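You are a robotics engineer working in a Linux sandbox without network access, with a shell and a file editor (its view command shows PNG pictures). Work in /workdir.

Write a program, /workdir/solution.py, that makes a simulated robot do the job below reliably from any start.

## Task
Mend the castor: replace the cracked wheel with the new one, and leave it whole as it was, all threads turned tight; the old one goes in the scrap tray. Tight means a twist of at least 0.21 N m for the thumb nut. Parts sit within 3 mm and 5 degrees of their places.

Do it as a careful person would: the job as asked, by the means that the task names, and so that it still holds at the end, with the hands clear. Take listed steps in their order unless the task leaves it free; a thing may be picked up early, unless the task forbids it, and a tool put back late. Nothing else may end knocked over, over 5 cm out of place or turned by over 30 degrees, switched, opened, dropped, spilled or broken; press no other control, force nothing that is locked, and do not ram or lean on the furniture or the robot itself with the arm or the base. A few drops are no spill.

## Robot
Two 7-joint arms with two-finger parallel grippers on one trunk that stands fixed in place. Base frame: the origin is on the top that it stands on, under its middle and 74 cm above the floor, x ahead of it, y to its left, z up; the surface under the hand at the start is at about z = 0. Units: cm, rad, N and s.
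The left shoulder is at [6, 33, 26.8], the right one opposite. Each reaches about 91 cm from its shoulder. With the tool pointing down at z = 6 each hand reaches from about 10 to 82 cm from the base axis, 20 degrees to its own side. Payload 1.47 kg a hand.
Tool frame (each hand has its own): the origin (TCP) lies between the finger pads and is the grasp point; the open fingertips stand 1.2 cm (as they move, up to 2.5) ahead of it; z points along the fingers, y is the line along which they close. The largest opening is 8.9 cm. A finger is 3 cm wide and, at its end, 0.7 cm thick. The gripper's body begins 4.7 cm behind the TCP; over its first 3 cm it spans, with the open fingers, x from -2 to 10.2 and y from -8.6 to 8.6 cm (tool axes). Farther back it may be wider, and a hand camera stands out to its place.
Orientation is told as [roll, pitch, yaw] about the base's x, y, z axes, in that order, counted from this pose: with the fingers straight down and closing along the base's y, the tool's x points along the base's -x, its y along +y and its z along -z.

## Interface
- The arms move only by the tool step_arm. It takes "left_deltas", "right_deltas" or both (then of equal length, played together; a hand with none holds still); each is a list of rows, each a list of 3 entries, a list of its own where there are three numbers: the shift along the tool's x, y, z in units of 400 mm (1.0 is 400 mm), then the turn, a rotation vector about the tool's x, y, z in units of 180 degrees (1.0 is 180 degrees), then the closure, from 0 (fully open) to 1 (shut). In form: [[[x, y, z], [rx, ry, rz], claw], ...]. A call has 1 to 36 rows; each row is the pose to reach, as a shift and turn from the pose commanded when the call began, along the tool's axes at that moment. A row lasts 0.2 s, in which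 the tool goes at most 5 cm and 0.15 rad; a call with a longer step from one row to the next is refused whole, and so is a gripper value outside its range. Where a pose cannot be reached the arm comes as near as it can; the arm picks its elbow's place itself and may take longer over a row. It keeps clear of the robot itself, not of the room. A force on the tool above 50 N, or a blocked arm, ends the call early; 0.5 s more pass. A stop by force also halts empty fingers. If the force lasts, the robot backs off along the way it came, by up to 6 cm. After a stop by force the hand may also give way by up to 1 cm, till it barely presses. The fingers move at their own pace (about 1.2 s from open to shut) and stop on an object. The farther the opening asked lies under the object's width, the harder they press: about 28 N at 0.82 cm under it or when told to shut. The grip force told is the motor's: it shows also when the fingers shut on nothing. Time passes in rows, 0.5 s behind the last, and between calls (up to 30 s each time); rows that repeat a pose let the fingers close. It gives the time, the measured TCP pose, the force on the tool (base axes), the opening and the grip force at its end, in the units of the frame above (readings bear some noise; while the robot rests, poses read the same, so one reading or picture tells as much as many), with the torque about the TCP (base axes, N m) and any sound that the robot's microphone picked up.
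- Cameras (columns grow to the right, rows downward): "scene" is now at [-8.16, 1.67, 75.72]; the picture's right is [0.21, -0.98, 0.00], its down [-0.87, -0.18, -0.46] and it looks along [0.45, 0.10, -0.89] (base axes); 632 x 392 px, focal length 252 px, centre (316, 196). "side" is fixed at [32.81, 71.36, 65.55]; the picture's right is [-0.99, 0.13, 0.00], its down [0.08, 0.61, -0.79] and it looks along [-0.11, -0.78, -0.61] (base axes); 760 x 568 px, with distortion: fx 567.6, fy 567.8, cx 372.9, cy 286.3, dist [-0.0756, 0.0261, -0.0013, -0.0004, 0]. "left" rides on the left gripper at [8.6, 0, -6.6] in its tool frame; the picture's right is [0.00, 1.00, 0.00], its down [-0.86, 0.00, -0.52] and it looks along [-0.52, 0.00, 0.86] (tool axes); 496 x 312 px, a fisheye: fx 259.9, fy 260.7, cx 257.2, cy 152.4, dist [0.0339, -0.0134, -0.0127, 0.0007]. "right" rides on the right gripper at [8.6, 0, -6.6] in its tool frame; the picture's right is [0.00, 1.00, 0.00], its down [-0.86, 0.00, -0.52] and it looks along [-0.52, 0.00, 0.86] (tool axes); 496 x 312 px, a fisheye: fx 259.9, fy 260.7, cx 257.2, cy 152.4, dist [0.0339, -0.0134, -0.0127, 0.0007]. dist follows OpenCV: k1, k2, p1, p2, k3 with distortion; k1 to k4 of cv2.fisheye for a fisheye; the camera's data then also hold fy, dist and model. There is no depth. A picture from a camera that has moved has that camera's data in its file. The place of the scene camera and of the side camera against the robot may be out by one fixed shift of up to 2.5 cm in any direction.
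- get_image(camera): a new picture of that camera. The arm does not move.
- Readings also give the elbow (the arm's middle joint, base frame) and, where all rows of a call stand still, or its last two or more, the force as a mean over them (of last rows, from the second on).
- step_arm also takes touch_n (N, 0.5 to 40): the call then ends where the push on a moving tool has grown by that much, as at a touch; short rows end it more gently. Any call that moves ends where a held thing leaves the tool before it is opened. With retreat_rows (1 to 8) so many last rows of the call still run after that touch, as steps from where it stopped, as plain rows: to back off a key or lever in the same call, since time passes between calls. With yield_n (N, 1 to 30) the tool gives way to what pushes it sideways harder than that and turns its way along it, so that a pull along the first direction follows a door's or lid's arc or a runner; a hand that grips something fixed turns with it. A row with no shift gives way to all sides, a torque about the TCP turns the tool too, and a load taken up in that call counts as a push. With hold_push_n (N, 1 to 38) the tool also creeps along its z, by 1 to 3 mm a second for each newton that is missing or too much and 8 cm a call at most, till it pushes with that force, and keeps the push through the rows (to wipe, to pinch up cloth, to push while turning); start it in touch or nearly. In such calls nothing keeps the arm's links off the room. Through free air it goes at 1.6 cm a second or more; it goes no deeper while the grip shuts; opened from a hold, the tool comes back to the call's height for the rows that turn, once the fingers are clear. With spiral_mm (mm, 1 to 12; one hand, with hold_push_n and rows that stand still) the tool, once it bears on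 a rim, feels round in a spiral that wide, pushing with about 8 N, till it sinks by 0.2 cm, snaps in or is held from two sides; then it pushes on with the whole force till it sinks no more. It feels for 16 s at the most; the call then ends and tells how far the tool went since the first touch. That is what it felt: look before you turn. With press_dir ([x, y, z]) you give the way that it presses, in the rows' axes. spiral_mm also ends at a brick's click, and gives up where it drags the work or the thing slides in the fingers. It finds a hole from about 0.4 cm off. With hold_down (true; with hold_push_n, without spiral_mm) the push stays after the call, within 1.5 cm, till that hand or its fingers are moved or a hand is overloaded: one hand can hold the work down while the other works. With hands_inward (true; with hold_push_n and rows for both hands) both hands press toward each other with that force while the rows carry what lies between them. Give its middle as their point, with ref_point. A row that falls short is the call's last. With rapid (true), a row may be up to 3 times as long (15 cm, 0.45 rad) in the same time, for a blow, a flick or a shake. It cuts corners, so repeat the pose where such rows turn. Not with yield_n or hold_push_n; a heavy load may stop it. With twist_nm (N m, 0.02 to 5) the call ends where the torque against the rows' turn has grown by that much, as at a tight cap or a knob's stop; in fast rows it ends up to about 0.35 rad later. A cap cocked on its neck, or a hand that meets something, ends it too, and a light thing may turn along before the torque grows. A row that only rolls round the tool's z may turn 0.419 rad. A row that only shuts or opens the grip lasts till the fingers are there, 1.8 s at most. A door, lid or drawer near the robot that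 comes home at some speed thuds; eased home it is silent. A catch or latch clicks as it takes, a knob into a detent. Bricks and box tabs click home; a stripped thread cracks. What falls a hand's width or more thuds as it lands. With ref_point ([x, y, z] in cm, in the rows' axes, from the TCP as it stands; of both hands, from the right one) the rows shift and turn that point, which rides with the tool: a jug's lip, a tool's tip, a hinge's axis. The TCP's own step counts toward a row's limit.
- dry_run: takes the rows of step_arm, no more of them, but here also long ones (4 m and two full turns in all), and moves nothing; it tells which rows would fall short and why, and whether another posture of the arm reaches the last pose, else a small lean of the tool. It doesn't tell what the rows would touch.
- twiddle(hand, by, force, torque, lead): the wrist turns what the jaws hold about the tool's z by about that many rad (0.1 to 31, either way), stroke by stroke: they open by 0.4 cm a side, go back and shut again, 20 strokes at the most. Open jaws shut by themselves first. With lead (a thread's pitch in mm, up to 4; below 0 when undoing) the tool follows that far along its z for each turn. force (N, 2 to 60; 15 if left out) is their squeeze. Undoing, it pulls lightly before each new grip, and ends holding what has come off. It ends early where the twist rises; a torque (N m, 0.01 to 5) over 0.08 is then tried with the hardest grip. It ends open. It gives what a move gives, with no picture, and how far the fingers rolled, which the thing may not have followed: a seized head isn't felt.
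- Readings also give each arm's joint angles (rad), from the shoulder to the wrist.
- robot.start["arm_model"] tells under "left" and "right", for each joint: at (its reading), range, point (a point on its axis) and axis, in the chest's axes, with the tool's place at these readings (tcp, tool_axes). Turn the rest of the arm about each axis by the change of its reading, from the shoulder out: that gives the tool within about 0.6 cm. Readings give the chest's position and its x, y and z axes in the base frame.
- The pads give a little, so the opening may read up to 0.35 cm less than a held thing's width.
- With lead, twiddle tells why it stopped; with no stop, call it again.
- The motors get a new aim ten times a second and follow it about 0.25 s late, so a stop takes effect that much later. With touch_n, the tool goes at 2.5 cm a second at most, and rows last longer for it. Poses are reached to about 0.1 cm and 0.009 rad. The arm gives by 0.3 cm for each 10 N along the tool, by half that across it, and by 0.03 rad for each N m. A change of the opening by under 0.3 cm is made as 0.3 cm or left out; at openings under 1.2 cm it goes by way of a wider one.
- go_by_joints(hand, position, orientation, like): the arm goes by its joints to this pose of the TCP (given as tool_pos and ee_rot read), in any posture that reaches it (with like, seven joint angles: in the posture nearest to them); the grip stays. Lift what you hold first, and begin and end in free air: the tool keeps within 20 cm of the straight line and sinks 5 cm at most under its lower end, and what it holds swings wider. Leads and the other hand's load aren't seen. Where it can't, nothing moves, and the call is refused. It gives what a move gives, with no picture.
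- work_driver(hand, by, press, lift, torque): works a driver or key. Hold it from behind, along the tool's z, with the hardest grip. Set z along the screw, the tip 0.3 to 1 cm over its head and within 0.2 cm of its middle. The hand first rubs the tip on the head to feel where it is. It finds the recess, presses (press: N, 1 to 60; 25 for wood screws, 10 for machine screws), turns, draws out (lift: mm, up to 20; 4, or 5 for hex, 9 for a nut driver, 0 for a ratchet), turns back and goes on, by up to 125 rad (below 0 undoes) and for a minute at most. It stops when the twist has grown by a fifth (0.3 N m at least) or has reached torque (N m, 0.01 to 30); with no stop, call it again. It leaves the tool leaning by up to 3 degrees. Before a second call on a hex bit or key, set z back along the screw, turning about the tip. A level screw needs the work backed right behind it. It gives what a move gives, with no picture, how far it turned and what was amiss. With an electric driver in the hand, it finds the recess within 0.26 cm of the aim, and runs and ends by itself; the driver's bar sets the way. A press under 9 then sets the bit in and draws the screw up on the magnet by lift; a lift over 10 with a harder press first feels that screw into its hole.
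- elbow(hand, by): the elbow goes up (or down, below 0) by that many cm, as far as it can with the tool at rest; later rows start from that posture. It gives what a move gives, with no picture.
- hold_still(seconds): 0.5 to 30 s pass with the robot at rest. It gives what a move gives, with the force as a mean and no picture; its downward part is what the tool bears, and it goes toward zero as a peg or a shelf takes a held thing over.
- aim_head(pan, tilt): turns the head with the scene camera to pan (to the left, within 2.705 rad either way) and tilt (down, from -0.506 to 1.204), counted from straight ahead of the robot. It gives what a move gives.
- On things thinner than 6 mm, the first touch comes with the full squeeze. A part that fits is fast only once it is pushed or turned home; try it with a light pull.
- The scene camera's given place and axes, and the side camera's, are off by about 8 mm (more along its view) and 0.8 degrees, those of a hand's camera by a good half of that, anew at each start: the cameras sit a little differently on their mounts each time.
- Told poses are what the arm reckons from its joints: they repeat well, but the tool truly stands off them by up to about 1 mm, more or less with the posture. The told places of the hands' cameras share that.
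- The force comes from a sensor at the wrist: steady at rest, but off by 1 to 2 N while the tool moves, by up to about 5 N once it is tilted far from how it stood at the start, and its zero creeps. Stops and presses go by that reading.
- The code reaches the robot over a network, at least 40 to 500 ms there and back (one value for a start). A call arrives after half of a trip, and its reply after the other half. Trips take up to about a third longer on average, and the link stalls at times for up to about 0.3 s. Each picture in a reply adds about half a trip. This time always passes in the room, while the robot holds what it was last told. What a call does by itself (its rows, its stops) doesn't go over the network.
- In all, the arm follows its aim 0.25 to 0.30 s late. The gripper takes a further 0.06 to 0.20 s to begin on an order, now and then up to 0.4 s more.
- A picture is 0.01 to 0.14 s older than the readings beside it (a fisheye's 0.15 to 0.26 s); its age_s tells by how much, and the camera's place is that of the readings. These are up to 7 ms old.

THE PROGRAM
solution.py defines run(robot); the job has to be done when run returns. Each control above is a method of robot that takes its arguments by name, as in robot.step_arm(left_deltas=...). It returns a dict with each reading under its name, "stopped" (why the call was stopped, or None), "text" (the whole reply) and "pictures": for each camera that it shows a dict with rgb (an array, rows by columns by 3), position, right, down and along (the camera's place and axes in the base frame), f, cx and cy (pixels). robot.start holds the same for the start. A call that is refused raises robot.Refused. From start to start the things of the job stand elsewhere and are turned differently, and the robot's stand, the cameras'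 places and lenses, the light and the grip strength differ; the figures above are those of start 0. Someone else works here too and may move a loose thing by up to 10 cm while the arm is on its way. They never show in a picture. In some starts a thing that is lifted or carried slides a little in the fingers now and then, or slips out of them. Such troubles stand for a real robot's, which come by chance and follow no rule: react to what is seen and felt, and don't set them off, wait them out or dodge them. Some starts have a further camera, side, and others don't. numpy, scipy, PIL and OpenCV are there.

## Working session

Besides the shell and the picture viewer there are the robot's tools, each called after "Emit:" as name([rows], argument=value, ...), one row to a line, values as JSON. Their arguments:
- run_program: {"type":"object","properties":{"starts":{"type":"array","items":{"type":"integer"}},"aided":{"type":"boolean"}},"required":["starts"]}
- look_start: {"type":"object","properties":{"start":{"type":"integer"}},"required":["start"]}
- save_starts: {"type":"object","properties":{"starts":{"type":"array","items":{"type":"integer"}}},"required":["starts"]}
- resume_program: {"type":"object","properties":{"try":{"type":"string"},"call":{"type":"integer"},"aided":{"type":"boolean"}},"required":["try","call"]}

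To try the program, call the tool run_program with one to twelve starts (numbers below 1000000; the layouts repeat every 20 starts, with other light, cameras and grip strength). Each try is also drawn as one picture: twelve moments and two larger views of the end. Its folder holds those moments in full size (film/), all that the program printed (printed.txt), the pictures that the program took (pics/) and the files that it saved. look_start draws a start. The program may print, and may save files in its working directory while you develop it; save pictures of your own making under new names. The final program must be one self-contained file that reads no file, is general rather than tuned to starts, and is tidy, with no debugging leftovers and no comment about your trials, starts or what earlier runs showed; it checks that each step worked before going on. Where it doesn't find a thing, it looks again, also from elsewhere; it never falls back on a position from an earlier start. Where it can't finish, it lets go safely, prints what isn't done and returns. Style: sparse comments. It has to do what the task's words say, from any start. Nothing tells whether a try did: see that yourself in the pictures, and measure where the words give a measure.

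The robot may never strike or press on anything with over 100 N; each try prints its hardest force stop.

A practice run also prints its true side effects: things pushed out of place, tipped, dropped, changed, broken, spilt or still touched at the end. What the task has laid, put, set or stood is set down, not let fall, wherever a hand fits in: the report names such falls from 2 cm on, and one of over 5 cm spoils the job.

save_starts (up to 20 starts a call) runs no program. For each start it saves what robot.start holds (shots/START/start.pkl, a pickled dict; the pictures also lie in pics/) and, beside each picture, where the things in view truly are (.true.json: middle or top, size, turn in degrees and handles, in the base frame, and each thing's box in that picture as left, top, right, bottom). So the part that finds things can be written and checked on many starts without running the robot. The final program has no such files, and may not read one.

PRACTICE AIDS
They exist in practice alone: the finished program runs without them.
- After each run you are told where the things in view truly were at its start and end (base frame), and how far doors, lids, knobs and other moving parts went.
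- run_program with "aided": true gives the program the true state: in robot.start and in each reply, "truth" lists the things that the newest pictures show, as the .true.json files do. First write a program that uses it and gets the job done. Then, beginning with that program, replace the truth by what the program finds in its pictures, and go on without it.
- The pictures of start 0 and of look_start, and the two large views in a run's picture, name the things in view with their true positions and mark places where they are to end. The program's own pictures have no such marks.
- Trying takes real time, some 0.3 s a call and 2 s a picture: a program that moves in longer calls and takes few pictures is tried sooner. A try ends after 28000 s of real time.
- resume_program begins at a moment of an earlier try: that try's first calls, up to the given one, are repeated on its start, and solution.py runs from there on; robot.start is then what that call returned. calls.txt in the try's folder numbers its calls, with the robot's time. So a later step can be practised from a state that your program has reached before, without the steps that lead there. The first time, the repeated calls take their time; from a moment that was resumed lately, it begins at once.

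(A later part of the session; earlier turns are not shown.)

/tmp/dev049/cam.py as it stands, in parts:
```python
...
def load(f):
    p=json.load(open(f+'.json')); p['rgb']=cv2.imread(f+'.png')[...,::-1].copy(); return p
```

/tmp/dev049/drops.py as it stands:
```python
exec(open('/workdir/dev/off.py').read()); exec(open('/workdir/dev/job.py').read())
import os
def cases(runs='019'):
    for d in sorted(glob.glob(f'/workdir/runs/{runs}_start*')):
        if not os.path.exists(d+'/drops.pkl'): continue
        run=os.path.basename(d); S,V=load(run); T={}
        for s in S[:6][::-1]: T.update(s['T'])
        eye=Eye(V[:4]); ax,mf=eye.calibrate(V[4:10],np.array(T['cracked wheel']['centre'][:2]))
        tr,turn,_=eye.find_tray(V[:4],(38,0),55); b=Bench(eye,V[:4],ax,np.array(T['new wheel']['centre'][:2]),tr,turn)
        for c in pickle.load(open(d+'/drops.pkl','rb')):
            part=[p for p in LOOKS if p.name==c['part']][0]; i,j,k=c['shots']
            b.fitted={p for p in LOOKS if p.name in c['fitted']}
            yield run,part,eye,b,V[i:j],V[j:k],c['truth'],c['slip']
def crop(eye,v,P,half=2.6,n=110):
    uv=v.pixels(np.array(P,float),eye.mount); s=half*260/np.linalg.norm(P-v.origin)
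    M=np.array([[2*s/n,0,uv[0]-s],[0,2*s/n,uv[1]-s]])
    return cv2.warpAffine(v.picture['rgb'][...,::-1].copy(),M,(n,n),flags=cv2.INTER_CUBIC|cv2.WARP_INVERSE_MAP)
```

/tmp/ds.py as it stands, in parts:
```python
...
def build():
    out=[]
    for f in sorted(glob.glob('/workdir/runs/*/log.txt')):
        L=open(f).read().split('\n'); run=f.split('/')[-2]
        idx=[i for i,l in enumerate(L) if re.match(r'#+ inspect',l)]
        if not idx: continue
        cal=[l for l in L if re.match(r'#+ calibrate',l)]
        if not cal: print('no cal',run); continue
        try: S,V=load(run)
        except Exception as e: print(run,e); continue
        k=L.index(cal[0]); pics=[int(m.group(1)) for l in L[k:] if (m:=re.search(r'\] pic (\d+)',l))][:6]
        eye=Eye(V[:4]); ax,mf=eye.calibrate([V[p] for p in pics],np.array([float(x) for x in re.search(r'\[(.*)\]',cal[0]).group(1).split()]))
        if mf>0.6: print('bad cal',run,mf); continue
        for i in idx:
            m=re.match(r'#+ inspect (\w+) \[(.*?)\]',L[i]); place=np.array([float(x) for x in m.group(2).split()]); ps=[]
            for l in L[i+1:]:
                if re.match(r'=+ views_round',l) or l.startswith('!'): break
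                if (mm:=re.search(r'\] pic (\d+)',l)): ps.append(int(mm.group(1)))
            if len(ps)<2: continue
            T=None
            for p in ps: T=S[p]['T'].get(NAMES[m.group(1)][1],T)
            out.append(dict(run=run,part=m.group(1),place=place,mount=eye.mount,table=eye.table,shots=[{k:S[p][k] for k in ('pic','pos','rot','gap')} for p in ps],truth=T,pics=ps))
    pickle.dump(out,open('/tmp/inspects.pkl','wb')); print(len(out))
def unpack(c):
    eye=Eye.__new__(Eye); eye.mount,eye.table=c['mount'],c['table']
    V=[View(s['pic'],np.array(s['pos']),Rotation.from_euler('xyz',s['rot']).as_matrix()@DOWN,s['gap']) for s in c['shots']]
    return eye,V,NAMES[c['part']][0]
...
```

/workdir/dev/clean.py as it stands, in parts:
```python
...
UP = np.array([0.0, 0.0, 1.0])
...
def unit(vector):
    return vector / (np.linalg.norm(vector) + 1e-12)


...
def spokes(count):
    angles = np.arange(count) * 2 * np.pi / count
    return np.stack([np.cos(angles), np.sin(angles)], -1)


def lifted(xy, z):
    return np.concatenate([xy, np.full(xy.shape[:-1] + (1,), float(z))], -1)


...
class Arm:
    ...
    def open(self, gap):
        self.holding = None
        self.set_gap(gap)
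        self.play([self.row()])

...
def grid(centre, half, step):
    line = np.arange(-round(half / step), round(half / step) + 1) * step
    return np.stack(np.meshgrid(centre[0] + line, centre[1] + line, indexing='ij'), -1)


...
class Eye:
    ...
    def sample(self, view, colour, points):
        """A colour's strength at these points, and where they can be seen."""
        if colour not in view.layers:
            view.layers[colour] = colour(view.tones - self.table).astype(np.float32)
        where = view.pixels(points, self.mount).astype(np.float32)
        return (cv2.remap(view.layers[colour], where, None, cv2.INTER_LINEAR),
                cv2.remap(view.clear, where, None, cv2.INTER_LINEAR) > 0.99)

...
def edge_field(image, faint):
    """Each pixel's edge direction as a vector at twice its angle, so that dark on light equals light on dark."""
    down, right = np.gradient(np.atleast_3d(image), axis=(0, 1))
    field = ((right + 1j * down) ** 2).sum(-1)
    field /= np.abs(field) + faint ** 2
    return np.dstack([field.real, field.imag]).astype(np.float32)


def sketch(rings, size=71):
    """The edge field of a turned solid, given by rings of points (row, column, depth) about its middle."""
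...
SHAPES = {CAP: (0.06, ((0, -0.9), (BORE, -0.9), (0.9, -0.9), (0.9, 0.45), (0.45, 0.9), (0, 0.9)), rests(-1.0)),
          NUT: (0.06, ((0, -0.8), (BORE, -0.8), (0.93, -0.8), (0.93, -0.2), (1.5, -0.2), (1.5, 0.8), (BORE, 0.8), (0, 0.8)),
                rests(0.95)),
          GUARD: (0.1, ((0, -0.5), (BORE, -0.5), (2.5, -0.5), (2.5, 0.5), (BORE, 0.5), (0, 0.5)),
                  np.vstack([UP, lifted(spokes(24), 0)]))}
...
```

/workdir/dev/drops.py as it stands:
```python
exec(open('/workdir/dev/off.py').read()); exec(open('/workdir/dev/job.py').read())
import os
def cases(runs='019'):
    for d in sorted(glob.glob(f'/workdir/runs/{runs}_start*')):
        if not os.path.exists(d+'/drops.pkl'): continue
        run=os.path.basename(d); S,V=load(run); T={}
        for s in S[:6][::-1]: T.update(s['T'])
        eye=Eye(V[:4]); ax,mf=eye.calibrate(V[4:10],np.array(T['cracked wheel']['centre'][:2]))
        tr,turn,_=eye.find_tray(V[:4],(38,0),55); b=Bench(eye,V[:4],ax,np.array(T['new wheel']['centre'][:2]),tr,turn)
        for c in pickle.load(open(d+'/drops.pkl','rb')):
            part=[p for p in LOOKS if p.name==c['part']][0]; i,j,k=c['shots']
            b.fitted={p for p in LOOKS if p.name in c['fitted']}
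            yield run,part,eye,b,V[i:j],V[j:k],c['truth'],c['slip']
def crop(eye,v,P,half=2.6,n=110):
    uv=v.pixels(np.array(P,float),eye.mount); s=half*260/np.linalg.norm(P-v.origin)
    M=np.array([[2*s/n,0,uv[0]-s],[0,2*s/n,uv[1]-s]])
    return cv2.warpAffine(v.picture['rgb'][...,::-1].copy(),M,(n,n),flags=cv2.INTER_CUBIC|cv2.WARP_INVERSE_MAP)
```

View /tmp/s1.png

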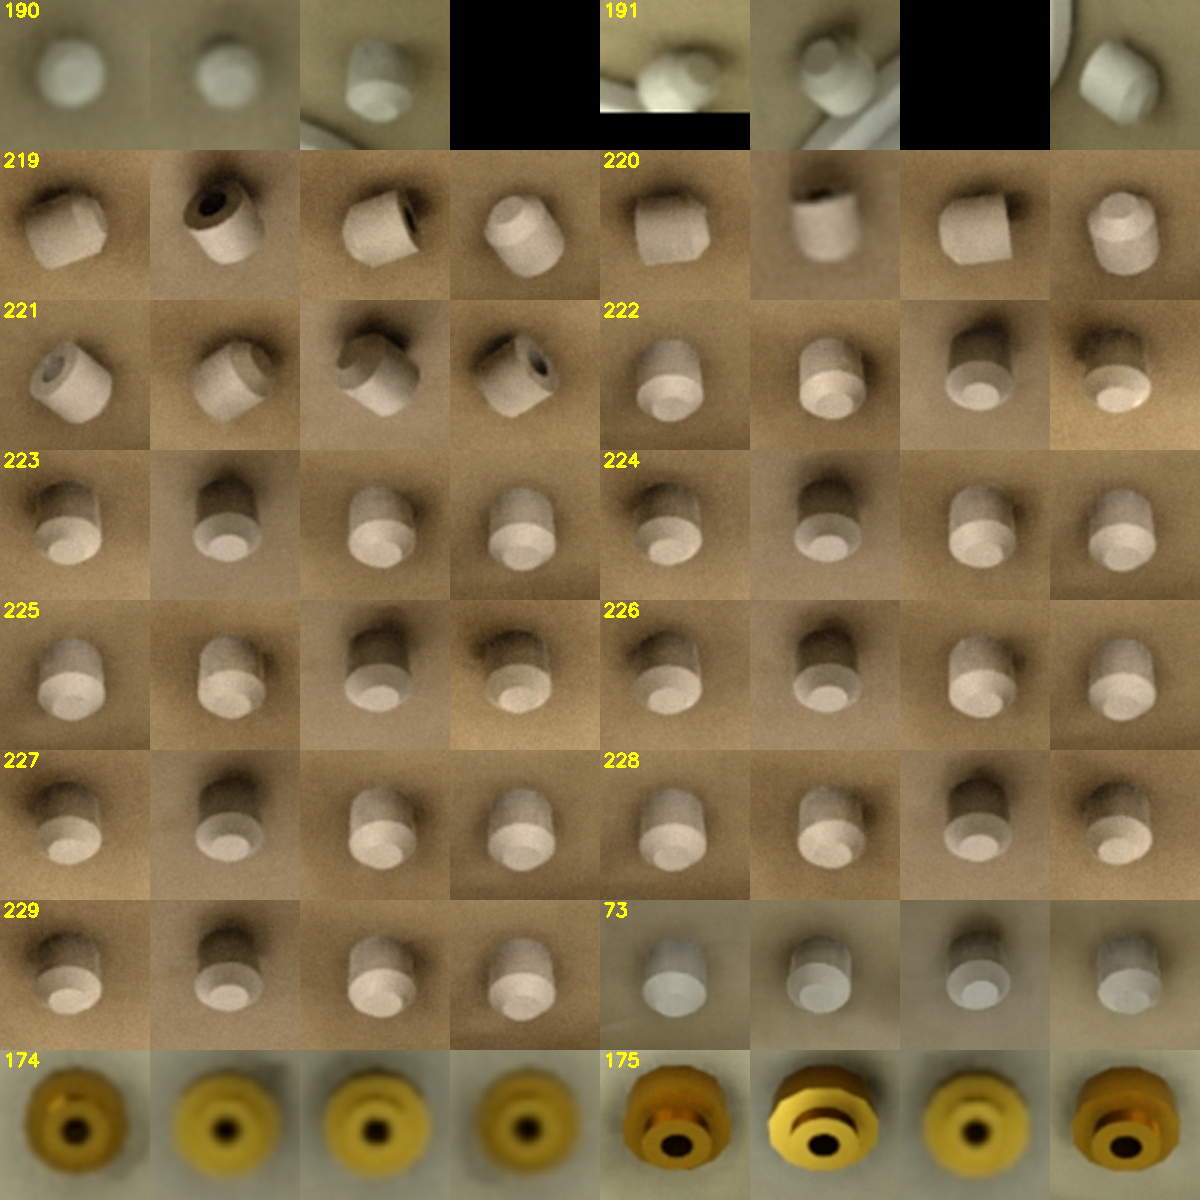

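```bash
cd /workdir; cat > /tmp/ds4.py <<'EOF'
__name__='x'; exec(open('/tmp/ds.py').read())
C=pickle.load(open('/tmp/inspects.pkl','rb'))
for k,c in enumerate(C):
    c['axis']=c['old'][1]; T=c['truth']
    if T and T['tilt']==0: c['axis']=UP
    if k in (*range(211,219),*range(222,230),190): c['axis']=UP
    if k==220: c['axis']=np.array([-0.97,0.26,0])
    if k in (118,125,146): c['axis']=None
def fits(self, views, part, place, colour, faint):
    step, profile, axes = SHAPES[part]
    patch, spots, centre = grid((0, 0), 57 * step, step), grid(place, 20 * step, step), np.r_[place, 15 * step]
    out=[]
    for view in views:
        ray, distance = unit(centre - view.origin), np.linalg.norm(centre - view.origin)
        frame = np.array([unit(np.cross(ray, UP)), np.cross(unit(np.cross(ray, UP)), ray), ray])
        image, seen = self.sample(view, colour, centre + patch @ frame[:2])
        edges = edge_field(image, faint) * seen[..., None]
        edges -= cv2.GaussianBlur(edges, (0, 0), 3); row=[]
        for axis in axes:
            across = unit(np.cross(axis, [0.6, 0.64, 0.48]))
            rings = np.array([radius * spokes(32) @ [across, np.cross(axis, across)] + z * axis for radius, z in profile])
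            local = rings @ frame.T
            fit = cv2.matchTemplate(edges, sketch(local / (1 + local[..., 2:] / distance) / step), cv2.TM_CCORR)
            where = (lifted(spots, -rings[..., 2].min()) - centre) @ frame[1::-1].T / step + len(fit) // 2
            row.append((fit,where.astype(np.float32)))
        out.append(row)
    return out,spots,axes
def common(out,offs):
    S=np.zeros((len(out[0]),len(offs))+out[0][0][1].shape[:2])
    for row in out:
        for a,(fit,where) in enumerate(row):
            for o,off in enumerate(offs): S[a,o]+=cv2.remap(fit,where+np.float32(off),None,cv2.INTER_LINEAR)/len(out)
    return S
if len(sys.argv)>1:
  offs=grid((0,0),8,1).reshape(-1,2)
  for k in map(int,sys.argv[1:]):
    c=C[k]; eye,V,part=unpack(c); out,spots,axes=fits(eye,V,part,c['seen'],light,0.025); S=common(out,offs)
    a,o,*sp=np.unravel_index(S.argmax(),S.shape); print(k,c['run'],'axis',axes[a],'offset px',offs[o],'fit %.2f'%S.max(),'was %.2f'%c['old'][2],spots[tuple(sp)],'mount',eye.mount*[1,1,1,100,100,100])
EOF
python3 /tmp/ds4.py 211 213 219 222 225 73 71 92 163 151 78 39 37 190 191 206 28 175
```

```text
211 054_start279 axis [0. 0. 1.] offset px [3 0] fit 5.35 was 2.16 [41.26 30.44] mount [-0.44 -0.57  0.34 -0.17 -0.53 -0.12]
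213 054_start279 axis [0. 0. 1.] offset px [3 0] fit 6.63 was 2.15 [46.18 31.9 ] mount [-0.44 -0.57  0.34 -0.17 -0.53 -0.12]
219 054_start279 axis [-0.97  0.26  0.  ] offset px [2 0] fit 5.89 was 3.05 [43.22 33.36] mount [-0.44 -0.57  0.34 -0.17 -0.53 -0.12]
222 054_start279 axis [0. 0. 1.] offset px [3 0] fit 6.80 was 1.93 [49.56 50.15] mount [-0.44 -0.57  0.34 -0.17 -0.53 -0.12]
225 054_start279 axis [0. 0. 1.] offset px [3 0] fit 6.89 was 1.95 [45.66 49.93] mount [-0.44 -0.57  0.34 -0.17 -0.53 -0.12]
73 024_start7 axis [0. 0. 1.] offset px [2 0] fit 5.56 was 2.24 [ 25.48 -17.56] mount [-0.19  0.03 -0.2   0.13  0.56  0.42]
71 024_start7 axis [0. 0. 1.] offset px [2 0] fit 6.74 was 3.17 [ 28.   -13.02] mount [-0.19  0.03 -0.2   0.13  0.56  0.42]
92 027_start31 axis [0. 0. 1.] offset px [2 0] fit 7.10 was 3.22 [51.84  7.54] mount [-0.33 -0.17  0.65  0.47  0.    0.26]
163 036_start61 axis [0. 0. 1.] offset px [2 0] fit 6.10 was 3.68 [ 31.   -21.95] mount [ 0.11 -0.06  0.18  0.71 -0.27 -0.25]
151 034_start61 axis [0. 0. 1.] offset px [2 0] fit 6.07 was 3.96 [ 28.11 -22.23] mount [ 0.09 -0.11  0.18  0.43 -0.16 -0.09]
78 024_start7 axis [-0. -0. -1.] offset px [2 0] fit 8.86 was 2.72 [52.36 46.99] mount [-0.19  0.03 -0.2   0.13  0.56  0.42]
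39 024_start14 axis [-0. -0. -1.] offset px [2 0] fit 8.40 was 3.57 [ 24.99 -10.27] mount [-0.08 -0.07  0.7  -0.22 -0.1  -0.05]
37 024_start14 axis [ 0.5  -0.87  0.  ] offset px [ 1 -1] fit 4.30 was 3.50 [24.59 -8.97] mount [-0.08 -0.07  0.7  -0.22 -0.1  -0.05]
190 040_start81 axis [0. 0. 1.] offset px [2 1] fit 3.68 was 2.60 [ 15.8  -29.42] mount [ 0.35  0.45 -0.3  -0.03  0.35  0.03]
191 040_start81 axis [0.97 0.26 0.  ] offset px [0 2] fit 2.33 was 2.24 [ 14.13 -29.15] mount [ 0.35  0.45 -0.3  -0.03  0.35  0.03]
206 054_start258 axis [0. 0. 1.] offset px [1 0] fit 6.68 was 6.66 [50.58 27.1 ] mount [ 0.12 -0.37 -0.66  0.29  0.17 -0.06]
28 024_start14 axis [0. 0. 1.] offset px [1 0] fit 6.49 was 5.45 [ 25.  -10.1] mount [-0.08 -0.07  0.7  -0.22 -0.1  -0.05]
175 039_start69 axis [-0. -0. -1.] offset px [2 0] fit 6.90 was 3.73 [52.07 11.  ] mount [ 0.02  0.15  0.56 -0.04  1.19  0.46]
```

```bash
cd /workdir; ls dev; cat dev/build.sh; wc -l dev/*.py; cat /tmp/ds.py; cat /tmp/ds4.py
```

```text
base.py
bench.py
benches.py
build.sh
cam.py
clean.py
col1.py
drops.py
ev.sh
ex1.py
ex10.py
ex11.py
ex12.py
ex13.py
ex14.py
ex15.py
ex16.py
ex17.py
ex19.py
ex2.py
ex20.py
ex21.py
ex22.py
ex23.py
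ex24.py
ex25.py
ex26.py
ex3.py
ex4.py
ex5.py
ex6.py
ex7.py
ex8.py
ex9.py
head.py
held.py
job.py
log.py
mont.py
motion.py
moved.py
off.py
old1
old2
old3
old4
old5
vision.py
#!/bin/sh
cd /workdir
cat dev/head.py dev/motion.py dev/vision.py dev/bench.py dev/job.py > dev/clean.py
if [ "$1" = final ]; then cp dev/clean.py solution.py; else cat dev/clean.py dev/log.py $1 > solution.py; fi
python3 -m py_compile solution.py && wc -l solution.py
    64 dev/base.py
   135 dev/bench.py
    14 dev/benches.py
    24 dev/cam.py
  1400 dev/clean.py
    47 dev/col1.py
    17 dev/drops.py
    20 dev/ex1.py
    21 dev/ex10.py
    19 dev/ex11.py
    17 dev/ex12.py
     9 dev/ex13.py
    25 dev/ex14.py
    25 dev/ex15.py
    13 dev/ex16.py
    17 dev/ex17.py
    24 dev/ex19.py
    21 dev/ex2.py
    19 dev/ex20.py
    16 dev/ex21.py
    23 dev/ex22.py
     8 dev/ex23.py
    20 dev/ex24.py
    15 dev/ex25.py
    12 dev/ex26.py
    17 dev/ex3.py
    27 dev/ex4.py
    36 dev/ex5.py
    40 dev/ex6.py
    10 dev/ex7.py
    40 dev/ex8.py
    31 dev/ex9.py
    47 dev/head.py
    15 dev/held.py
   662 dev/job.py
    61 dev/log.py
    11 dev/mont.py
   260 dev/motion.py
    14 dev/moved.py
    16 dev/off.py
   296 dev/vision.py
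  3608 total
exec(open('/workdir/dev/drops.py').read())
import re
NAMES={'cap':(CAP,'axle cap'),'nut':(NUT,'thumb nut'),'guard':(GUARD,'thread guard')}
def build():
    out=[]
    for f in sorted(glob.glob('/workdir/runs/*/log.txt')):
        L=open(f).read().split('\n'); run=f.split('/')[-2]
        idx=[i for i,l in enumerate(L) if re.match(r'#+ inspect',l)]
        if not idx: continue
        cal=[l for l in L if re.match(r'#+ calibrate',l)]
        if not cal: print('no cal',run); continue
        try: S,V=load(run)
        except Exception as e: print(run,e); continue
        k=L.index(cal[0]); pics=[int(m.group(1)) for l in L[k:] if (m:=re.search(r'\] pic (\d+)',l))][:6]
        eye=Eye(V[:4]); ax,mf=eye.calibrate([V[p] for p in pics],np.array([float(x) for x in re.search(r'\[(.*)\]',cal[0]).group(1).split()]))
        if mf>0.6: print('bad cal',run,mf); continue
        for i in idx:
            m=re.match(r'#+ inspect (\w+) \[(.*?)\]',L[i]); place=np.array([float(x) for x in m.group(2).split()]); ps=[]
            for l in L[i+1:]:
                if re.match(r'=+ views_round',l) or l.startswith('!'): break
                if (mm:=re.search(r'\] pic (\d+)',l)): ps.append(int(mm.group(1)))
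            if len(ps)<2: continue
            T=None
            for p in ps: T=S[p]['T'].get(NAMES[m.group(1)][1],T)
            out.append(dict(run=run,part=m.group(1),place=place,mount=eye.mount,table=eye.table,shots=[{k:S[p][k] for k in ('pic','pos','rot','gap')} for p in ps],truth=T,pics=ps))
    pickle.dump(out,open('/tmp/inspects.pkl','wb')); print(len(out))
def unpack(c):
    eye=Eye.__new__(Eye); eye.mount,eye.table=c['mount'],c['table']
    V=[View(s['pic'],np.array(s['pos']),Rotation.from_euler('xyz',s['rot']).as_matrix()@DOWN,s['gap']) for s in c['shots']]
    return eye,V,NAMES[c['part']][0]
if __name__=='__main__': build()
__name__='x'; exec(open('/tmp/ds.py').read())
C=pickle.load(open('/tmp/inspects.pkl','rb'))
for k,c in enumerate(C):
    c['axis']=c['old'][1]; T=c['truth']
    if T and T['tilt']==0: c['axis']=UP
    if k in (*range(211,219),*range(222,230),190): c['axis']=UP
    if k==220: c['axis']=np.array([-0.97,0.26,0])
    if k in (118,125,146): c['axis']=None
def fits(self, views, part, place, colour, faint):
    step, profile, axes = SHAPES[part]
    patch, spots, centre = grid((0, 0), 57 * step, step), grid(place, 20 * step, step), np.r_[place, 15 * step]
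    out=[]
    for view in views:
        ray, distance = unit(centre - view.origin), np.linalg.norm(centre - view.origin)
        frame = np.array([unit(np.cross(ray, UP)), np.cross(unit(np.cross(ray, UP)), ray), ray])
        image, seen = self.sample(view, colour, centre + patch @ frame[:2])
        edges = edge_field(image, faint) * seen[..., None]
        edges -= cv2.GaussianBlur(edges, (0, 0), 3); row=[]
        for axis in axes:
            across = unit(np.cross(axis, [0.6, 0.64, 0.48]))
            rings = np.array([radius * spokes(32) @ [across, np.cross(axis, across)] + z * axis for radius, z in profile])
            local = rings @ frame.T
            fit = cv2.matchTemplate(edges, sketch(local / (1 + local[..., 2:] / distance) / step), cv2.TM_CCORR)
            where = (lifted(spots, -rings[..., 2].min()) - centre) @ frame[1::-1].T / step + len(fit) // 2
            row.append((fit,where.astype(np.float32)))
        out.append(row)
    return out,spots,axes
def common(out,offs):
    S=np.zeros((len(out[0]),len(offs))+out[0][0][1].shape[:2])
    for row in out:
        for a,(fit,where) in enumerate(row):
            for o,off in enumerate(offs): S[a,o]+=cv2.remap(fit,where+np.float32(off),None,cv2.INTER_LINEAR)/len(out)
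    return S
if len(sys.argv)>1:
  offs=grid((0,0),8,1).reshape(-1,2)
  for k in map(int,sys.argv[1:]):
    c=C[k]; eye,V,part=unpack(c); out,spots,axes=fits(eye,V,part,c['seen'],light,0.025); S=common(out,offs)
    a,o,*sp=np.unravel_index(S.argmax(),S.shape); print(k,c['run'],'axis',axes[a],'offset px',offs[o],'fit %.2f'%S.max(),'was %.2f'%c['old'][2],spots[tuple(sp)],'mount',eye.mount*[1,1,1,100,100,100])
```

```bash
cd /workdir; cat dev/vision.py
```

```text
# Tones are log(red/green), log(blue/green) and log(green), less those of the table.
def ramp(value, low, high):
    return np.clip((value - low) / (high - low), 0, 1)


def red(tones):
    return ramp(tones[..., 0], 0.18, 0.45) * ramp(tones[..., 1], -0.5, -0.3)


def redness(tones):
    return np.exp(tones[..., 2]) * (np.exp(tones[..., 0]) - 1)


def yellow(tones):
    return ramp(tones[..., 1] - 0.5 * np.clip(tones[..., 2], 0, 0.6), -0.3, -0.6) * ramp(tones[..., 0], 0.8, 0.55)


def black(tones):
    return ramp(tones[..., 2] - 2 * np.minimum(tones[..., 1], 0.2), -0.5, -0.8) * ramp(np.abs(tones[..., 0]), 0.25, 0.15)


def pale(tones):
    return ramp(tones[..., 1], 0.06, 0.12) * ramp(tones[..., 1], 0.4, 0.3) * ramp(tones[..., 2], -0.6, -0.3)


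def bare(tones):
    return (ramp(np.abs(tones[..., 0]), 0.13, 0.08) * ramp(tones[..., 1], 0.12, 0.08)
            * ramp(tones[..., 1], -0.35, -0.25) * ramp(tones[..., 2], -1.1, -0.85))


def whitish(tones):
    shade = tones[..., 2] - cv2.blur(tones[..., 2], (61, 61))
    return np.clip(tones[..., 1], -0.05, 0.22) * ramp(tones[..., 1], 0.42, 0.3) * ramp(shade, -0.45, -0.15) / 0.16


def light(tones):
    return tones[..., 2]


def edgy(tones):
    return ramp(np.hypot(*np.gradient(tones[..., 2])), 0.02, 0.07)


def seam(tones):
    soft = cv2.GaussianBlur(tones, (0, 0), 1.0)
    return ramp(3 * np.hypot(*np.gradient(soft[..., 1])) + np.hypot(*np.gradient(soft[..., 2])), 0.025, 0.05)


def blue(tones):
    return ramp(tones[..., 1], 0.35, 0.55)


def grid(centre, half, step):
    line = np.arange(-round(half / step), round(half / step) + 1) * step
    return np.stack(np.meshgrid(centre[0] + line, centre[1] + line, indexing='ij'), -1)


class View:
    """A picture of the hand camera, with the fingers blanked out."""

    def __init__(self, picture, pos, rot, gap):
        self.picture, self.layers = picture, {}
        self.origin = np.array(picture['position'], float)
        self.axes = np.array([picture['right'], picture['down'], picture['along']], float)
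        logs = np.log(cv2.GaussianBlur(picture['rgb'].astype(np.float32), (0, 0), 0.8) + 4)
        self.tones = np.dstack([logs[..., 0] - logs[..., 1], logs[..., 2] - logs[..., 1], logs[..., 1]])
        rows, columns = np.indices(logs.shape[:2])
        self.clear = (np.hypot(columns - picture['cx'], rows - picture['cy']) < 1.0 * picture['f']).astype(np.float32)
        tip = tip_reach(gap) + 0.7
        for side in (-1, 1):
            corners = np.array([(x, side * (gap / 2 + y), z) for x in (-2.0, 2.2)
                                for y, z in ((-0.6, tip), (1.6, tip), (-0.6, -3.5), (5.5, -3.5))])
            outline = self.pixels(pos + corners @ rot.T, np.zeros(6))
            cv2.fillConvexPoly(self.clear, cv2.convexHull(outline.astype(np.int32)), 0)

    def pixels(self, points, mount):
        local = ((points - self.origin) @ self.axes.T - mount[:3]) @ Rotation.from_rotvec(mount[3:]).as_matrix()
        across = np.hypot(local[..., 0], local[..., 1]) + 1e-9
        angle = np.minimum(np.arctan2(across, local[..., 2]), 1.3)
        bent = angle * np.polyval([*self.picture['dist'][::-1], 1], angle ** 2) / across
        return (local[..., :2] * bent[..., None] * [self.picture['f'], self.picture['fy']]
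                + [self.picture['cx'], self.picture['cy']])


class Eye:
    """Finds things in views. It learns the table's colour and how the camera sits on the hand."""

    def __init__(self, views):
        self.mount = np.zeros(6)
        tones = np.concatenate([view.tones[view.clear > 0][::7] for view in views])
        self.table = np.median(tones, 0)
        for _ in range(8):
            self.table = np.median(tones[np.hypot(*(tones - self.table)[:, :2].T) < 0.07], 0)

    def sample(self, view, colour, points):
        """A colour's strength at these points, and where they can be seen."""
        if colour not in view.layers:
            view.layers[colour] = colour(view.tones - self.table).astype(np.float32)
        where = view.pixels(points, self.mount).astype(np.float32)
        return (cv2.remap(view.layers[colour], where, None, cv2.INTER_LINEAR),
                cv2.remap(view.clear, where, None, cv2.INTER_LINEAR) > 0.99)

    def plan(self, views, colour, cells, z):
        """A colour seen from above on the plane at height z; steep rays count most."""
        total, weight = np.zeros((2,) + cells.shape[:2], np.float32)
        for view in views:
            values, seen = self.sample(view, colour, lifted(cells, z))
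            slope = np.linalg.norm(cells - view.origin[:2], axis=-1) / (view.origin[2] - z)
            share = seen / (1 + slope ** 2) ** 4
            total, weight = total + share * values, weight + share
        return (total / np.maximum(weight, 1e-9)).astype(np.float32), (weight > 0).astype(np.float32)

    def rings(self, views, cells):
        """Gives a function for the mean of a colour on a ring round each cell."""
        step = cells[1, 0, 0] - cells[0, 0, 0]

        def ring(colour, z, inner, outer):
            values, seen = self.plan(views, colour, cells, z)
            radius = np.linalg.norm(grid((0, 0), outer + step, step), axis=-1)
            kernel = ramp(radius, outer + step / 2, outer - step / 2) * ramp(radius, inner - step / 2, inner + step / 2)
            kernel = (kernel / kernel.sum()).astype(np.float32)
            total, share = (cv2.filter2D(v, -1, kernel, borderType=cv2.BORDER_CONSTANT) for v in (values, seen))
            return total / np.maximum(share, 0.7)
        return ring

    def find(self, views, look, centre, half, step, floor=0.0, allowed=lambda cells: True):
        """The best place within a square for a look that stands at this height, and its score from 0 to 1."""
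        cells = grid(centre, half + 7, step)
        score = look(self.rings(views, cells), floor) * (np.abs(cells - centre).max(-1) <= half) * allowed(cells)
        best = cells[np.unravel_index(score.argmax(), score.shape)]
        weight = np.maximum(score - 0.8 * score.max(), 0) * (np.linalg.norm(cells - best, axis=-1) < 1.5) + 1e-12
        return (cells * weight[..., None]).sum((0, 1)) / weight.sum(), float(score.max())

    def find_tray(self, views, centre, half, empty=True):
        """The tray's middle, its turn and a score, from its rim and, while it is empty, its plain floor."""
        step = 0.4
        cells = grid(centre, half + 14, step)
        ring, edges = self.rings(views, cells), self.plan(views, edgy, cells, TRAY_HEIGHT)[0]
        likely = np.abs(cells - centre).max(-1) <= half
        if empty:
            likely = (likely * ramp(ring(pale, 0.4, 0, 5.5), 0.35, 0.6) * ramp(ring(edgy, 0.4, 0, 5), 0.2, 0.08)
                      * ramp(ring(bare, 0, 12, 14), 0.25, 0.45))
        best = (np.array(centre, float), 0.0, 0.0)
        for turn in np.radians(np.arange(0, 180, 3)):
            outline = ramp(np.abs(outside(grid((0, 0), 12, step), turn, TRAY) + 0.15), 0.6, 0.2)
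            score = cv2.filter2D(edges, -1, (outline / outline.sum()).astype(np.float32)) * likely
            if score.max() > best[2]:
                best = (cells[np.unravel_index(score.argmax(), score.shape)], turn, float(score.max()))
        return best

    def find_pose(self, views, part, place):
        """Where a small part lies on the table and which way its top points, from the edges of its faces, and a score."""
        step, profile, axes = SHAPES[part]
        patch, spots, centre = grid((0, 0), 57 * step, step), grid(place, 20 * step, step), np.r_[place, 15 * step]
        scores = np.zeros((len(axes),) + spots.shape[:2])
        for view in views:
            ray, distance = unit(centre - view.origin), np.linalg.norm(centre - view.origin)
            frame = np.array([unit(np.cross(ray, UP)), np.cross(unit(np.cross(ray, UP)), ray), ray])
            image, seen = self.sample(view, light, centre + patch @ frame[:2])
            edges = edge_field(image, 0.025) * seen[..., None]
            edges -= cv2.GaussianBlur(edges, (0, 0), 3)
            for score, axis in zip(scores, axes):
                across = unit(np.cross(axis, [0.6, 0.64, 0.48]))
                rings = np.array([radius * spokes(32) @ [across, np.cross(axis, across)] + z * axis for radius, z in profile])
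                local = rings @ frame.T
                fit = cv2.matchTemplate(edges, sketch(local / (1 + local[..., 2:] / distance) / step), cv2.TM_CCORR)
                where = (lifted(spots, -rings[..., 2].min()) - centre) @ frame[1::-1].T / step + len(fit) // 2
                score += cv2.remap(fit, where.astype(np.float32), None, cv2.INTER_LINEAR) / len(views)
        best, *spot = np.unravel_index(scores.argmax(), scores.shape)
        return spots[tuple(spot)], axes[best], float(scores.max())

    def wheel_fits(self, views, centres, axes):
        """How well the red in the views fits a wheel at each of these middles, with its hub along these axes."""
        across = np.cross(axes, [0.6, 0.64, 0.48])
        across /= np.linalg.norm(across, axis=1, keepdims=True)
        circles = spokes(12) @ np.stack([across, np.cross(axes, across)], 1)
        fits = np.zeros(len(axes))
        for view in views:
            rays = view.origin - centres
            facing = (rays * axes).sum(1) / np.linalg.norm(rays, axis=1)
            for side, rings in WHEEL_FACES.items():
                for radius, z, weight in rings:
                    values, seen = self.sample(view, red, (centres + z * axes)[:, None] + radius * circles)
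                    fits += weight * ramp(side * facing, 0.0, 0.2) * ((values - 0.4) * seen).mean(1) / len(views)
        return fits

    def find_wheel(self, views, near):
        """The middle and the axis of a wheel that lies any way near a point, and a score."""
        random, best = np.random.default_rng(0), []
        for side in np.vstack([UP, -UP, lifted(spokes(5), 0)]):
            elite, spread = np.r_[near, 5 * side][None], 2.0
            for _ in range(12):
                trials = elite[random.integers(len(elite), size=400)] + random.normal(0, spread, (400, 6))
                trials[:, 3:] *= 5 / np.linalg.norm(trials[:, 3:], axis=1, keepdims=True)
                fits = self.wheel_fits(views, trials[:, :3], trials[:, 3:] / 5)
                elite, spread = trials[np.argsort(fits)[-12:]], 0.74 * spread
            best.append((elite.mean(0)[:3], unit(elite.mean(0)[3:]), float(fits.max())))
        return max(best, key=lambda fit: fit[2])

    def rim(self, view, centre, z):
        """Pixels on the edge between a wheel's red rim and its tyre."""
        rays, radii = spokes(48), RIM + np.arange(-0.9, 0.9, 0.03)
        values, seen = self.sample(view, redness, lifted(centre + rays[:, None] * radii[:, None], z))
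        fall = -np.gradient(cv2.GaussianBlur(values, (0, 0), 2, sigmaY=0.01), axis=1)
        good = seen.all(1) & (fall.max(1) > 0.35 * np.percentile(fall.max(1), 75))
        return view.pixels(lifted(centre + rays * radii[fall.argmax(1), None], z), self.mount)[good]

    def calibrate(self, views, axle):
        """Fits the camera's mount and the axle's place to the old wheel's rim, seen from all round."""
        z = WHEEL.seat + RIM_HEIGHT
        places = [self.find([view], castor_look, axle, 2.5, 0.15)[0] for view in views]
        edges = [self.rim(view, place, z) for view, place in zip(views, places)]
        circle = spokes(180)[np.arange(181) % 180]

        def misfit(values):
            errors = [values[:3] / 0.4, values[3:6] / 0.01, [(values[8] - RIM) / 0.05]]
            for view, pixels in zip(views, edges):
                line = view.pixels(lifted(values[6:8] + values[8] * circle, z), values[:6])
                nearest = np.linalg.norm(pixels[:, None] - line[:-1], axis=-1).argmin(1)
                along, off = line[nearest + 1] - line[nearest], pixels - line[nearest]
                errors.append((along[:, 0] * off[:, 1] - along[:, 1] * off[:, 0]) / np.linalg.norm(along, axis=1))
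            return np.concatenate(errors)
        fit = least_squares(misfit, np.r_[self.mount, np.mean(places, 0), RIM], loss='soft_l1', x_scale='jac')
        self.mount = fit.x[:6]
        return fit.x[6:8], float(np.median(np.abs(fit.fun)))


def turned(offsets, turn):
    return offsets @ np.array([[np.cos(turn), -np.sin(turn)], [np.sin(turn), np.cos(turn)]])


def outside(offsets, turn, box):
    """The distance outward from a turned box, given by two corners."""
    local = turned(offsets, turn)
    return np.maximum(box[0] - local, local - box[1]).max(-1)


def edge_field(image, faint):
    """Each pixel's edge direction as a vector at twice its angle, so that dark on light equals light on dark."""
    down, right = np.gradient(np.atleast_3d(image), axis=(0, 1))
    field = ((right + 1j * down) ** 2).sum(-1)
    field /= np.abs(field) + faint ** 2
    return np.dstack([field.real, field.imag]).astype(np.float32)


def sketch(rings, size=71):
    """The edge field of a turned solid, given by rings of points (row, column, depth) about its middle."""
    image, faces = np.zeros((size, size), np.uint8), np.arange(1, len(rings))
    for face in faces if rings[0, :, 2].mean() > rings[-1, :, 2].mean() else faces[::-1]:
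        corners = 16 * (rings[face - 1:face + 1, :, 1::-1].reshape(-1, 2) + size // 2)
        cv2.fillConvexPoly(image, cv2.convexHull(corners.astype(np.int32)), int(face), shift=4)
    return unit(edge_field(cv2.GaussianBlur((image[..., None] == faces).astype(np.float32), (0, 0), 1.0), 0.25))


def rests(slant):
    """The ways that a small part's top can point: up, down, level, and at a slant all round."""
    return np.vstack([UP, -UP, lifted(spokes(24), 0), lifted(spokes(24), slant) / np.hypot(1, slant)])


def wheel_look(ring, z, inner=2.0):
    z += RIM_HEIGHT
    return ring(red, z, inner, RIM - 0.1) * (1 - ring(red, z, RIM + 0.15, 4.9))


def red_look(ring, z):
    return 1.5 * ring(red, z + RIM_HEIGHT, 0, 3.2)


def castor_look(ring, z):
    return wheel_look(ring, z + WHEEL.seat, 2.9) * ramp(ring(yellow, z + NUT.seat + 1.2, 0, 2.2), 0.01, 0.08)


def guard_look(ring, z):
    return ring(black, z + 0.6, 0.8, 2.5) * (1 - ring(black, z + 0.6, 2.7, 3.6))


def nut_look(ring, z):
    return ring(yellow, z + 1.1, 0.5, 1.5) * (1 - ring(yellow, z + 1.1, 1.7, 2.8))


def cap_look(ring, z):
    contrast = ring(whitish, z + 1.3, 0, 0.8) - ring(whitish, z + 1.3, 1.3, 2.3)
    return np.clip(contrast, 0, 1.2) * ramp(ring(light, z + 1.3, 0, 0.8) - ring(light, z + 1.3, 1.2, 1.9), -0.05, 0.12)


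# Rings as (radius, height about the middle, weight of red on it), for the hub's side and the underside.
WHEEL_FACES = {1: ((0.9, 1.8, -0.3), (1.45, 1.4, 0.5), (3.65, 0.4, 0.8), (4.2, 0.5, -0.7)),
               -1: ((2.4, -1.8, 0.4), (3.65, -1.8, 0.7), (4.2, -1.8, -0.7))}
# The size of a pixel in a sketch, the profile as (radius, height about the middle) from the underside up, and the rests.
SHAPES = {CAP: (0.06, ((0, -0.9), (BORE, -0.9), (0.9, -0.9), (0.9, 0.45), (0.45, 0.9), (0, 0.9)), rests(-1.0)),
          NUT: (0.06, ((0, -0.8), (BORE, -0.8), (0.93, -0.8), (0.93, -0.2), (1.5, -0.2), (1.5, 0.8), (BORE, 0.8), (0, 0.8)),
                rests(0.95)),
          GUARD: (0.1, ((0, -0.5), (BORE, -0.5), (2.5, -0.5), (2.5, 0.5), (BORE, 0.5), (0, 0.5)),
                  np.vstack([UP, lifted(spokes(24), 0)]))}
```

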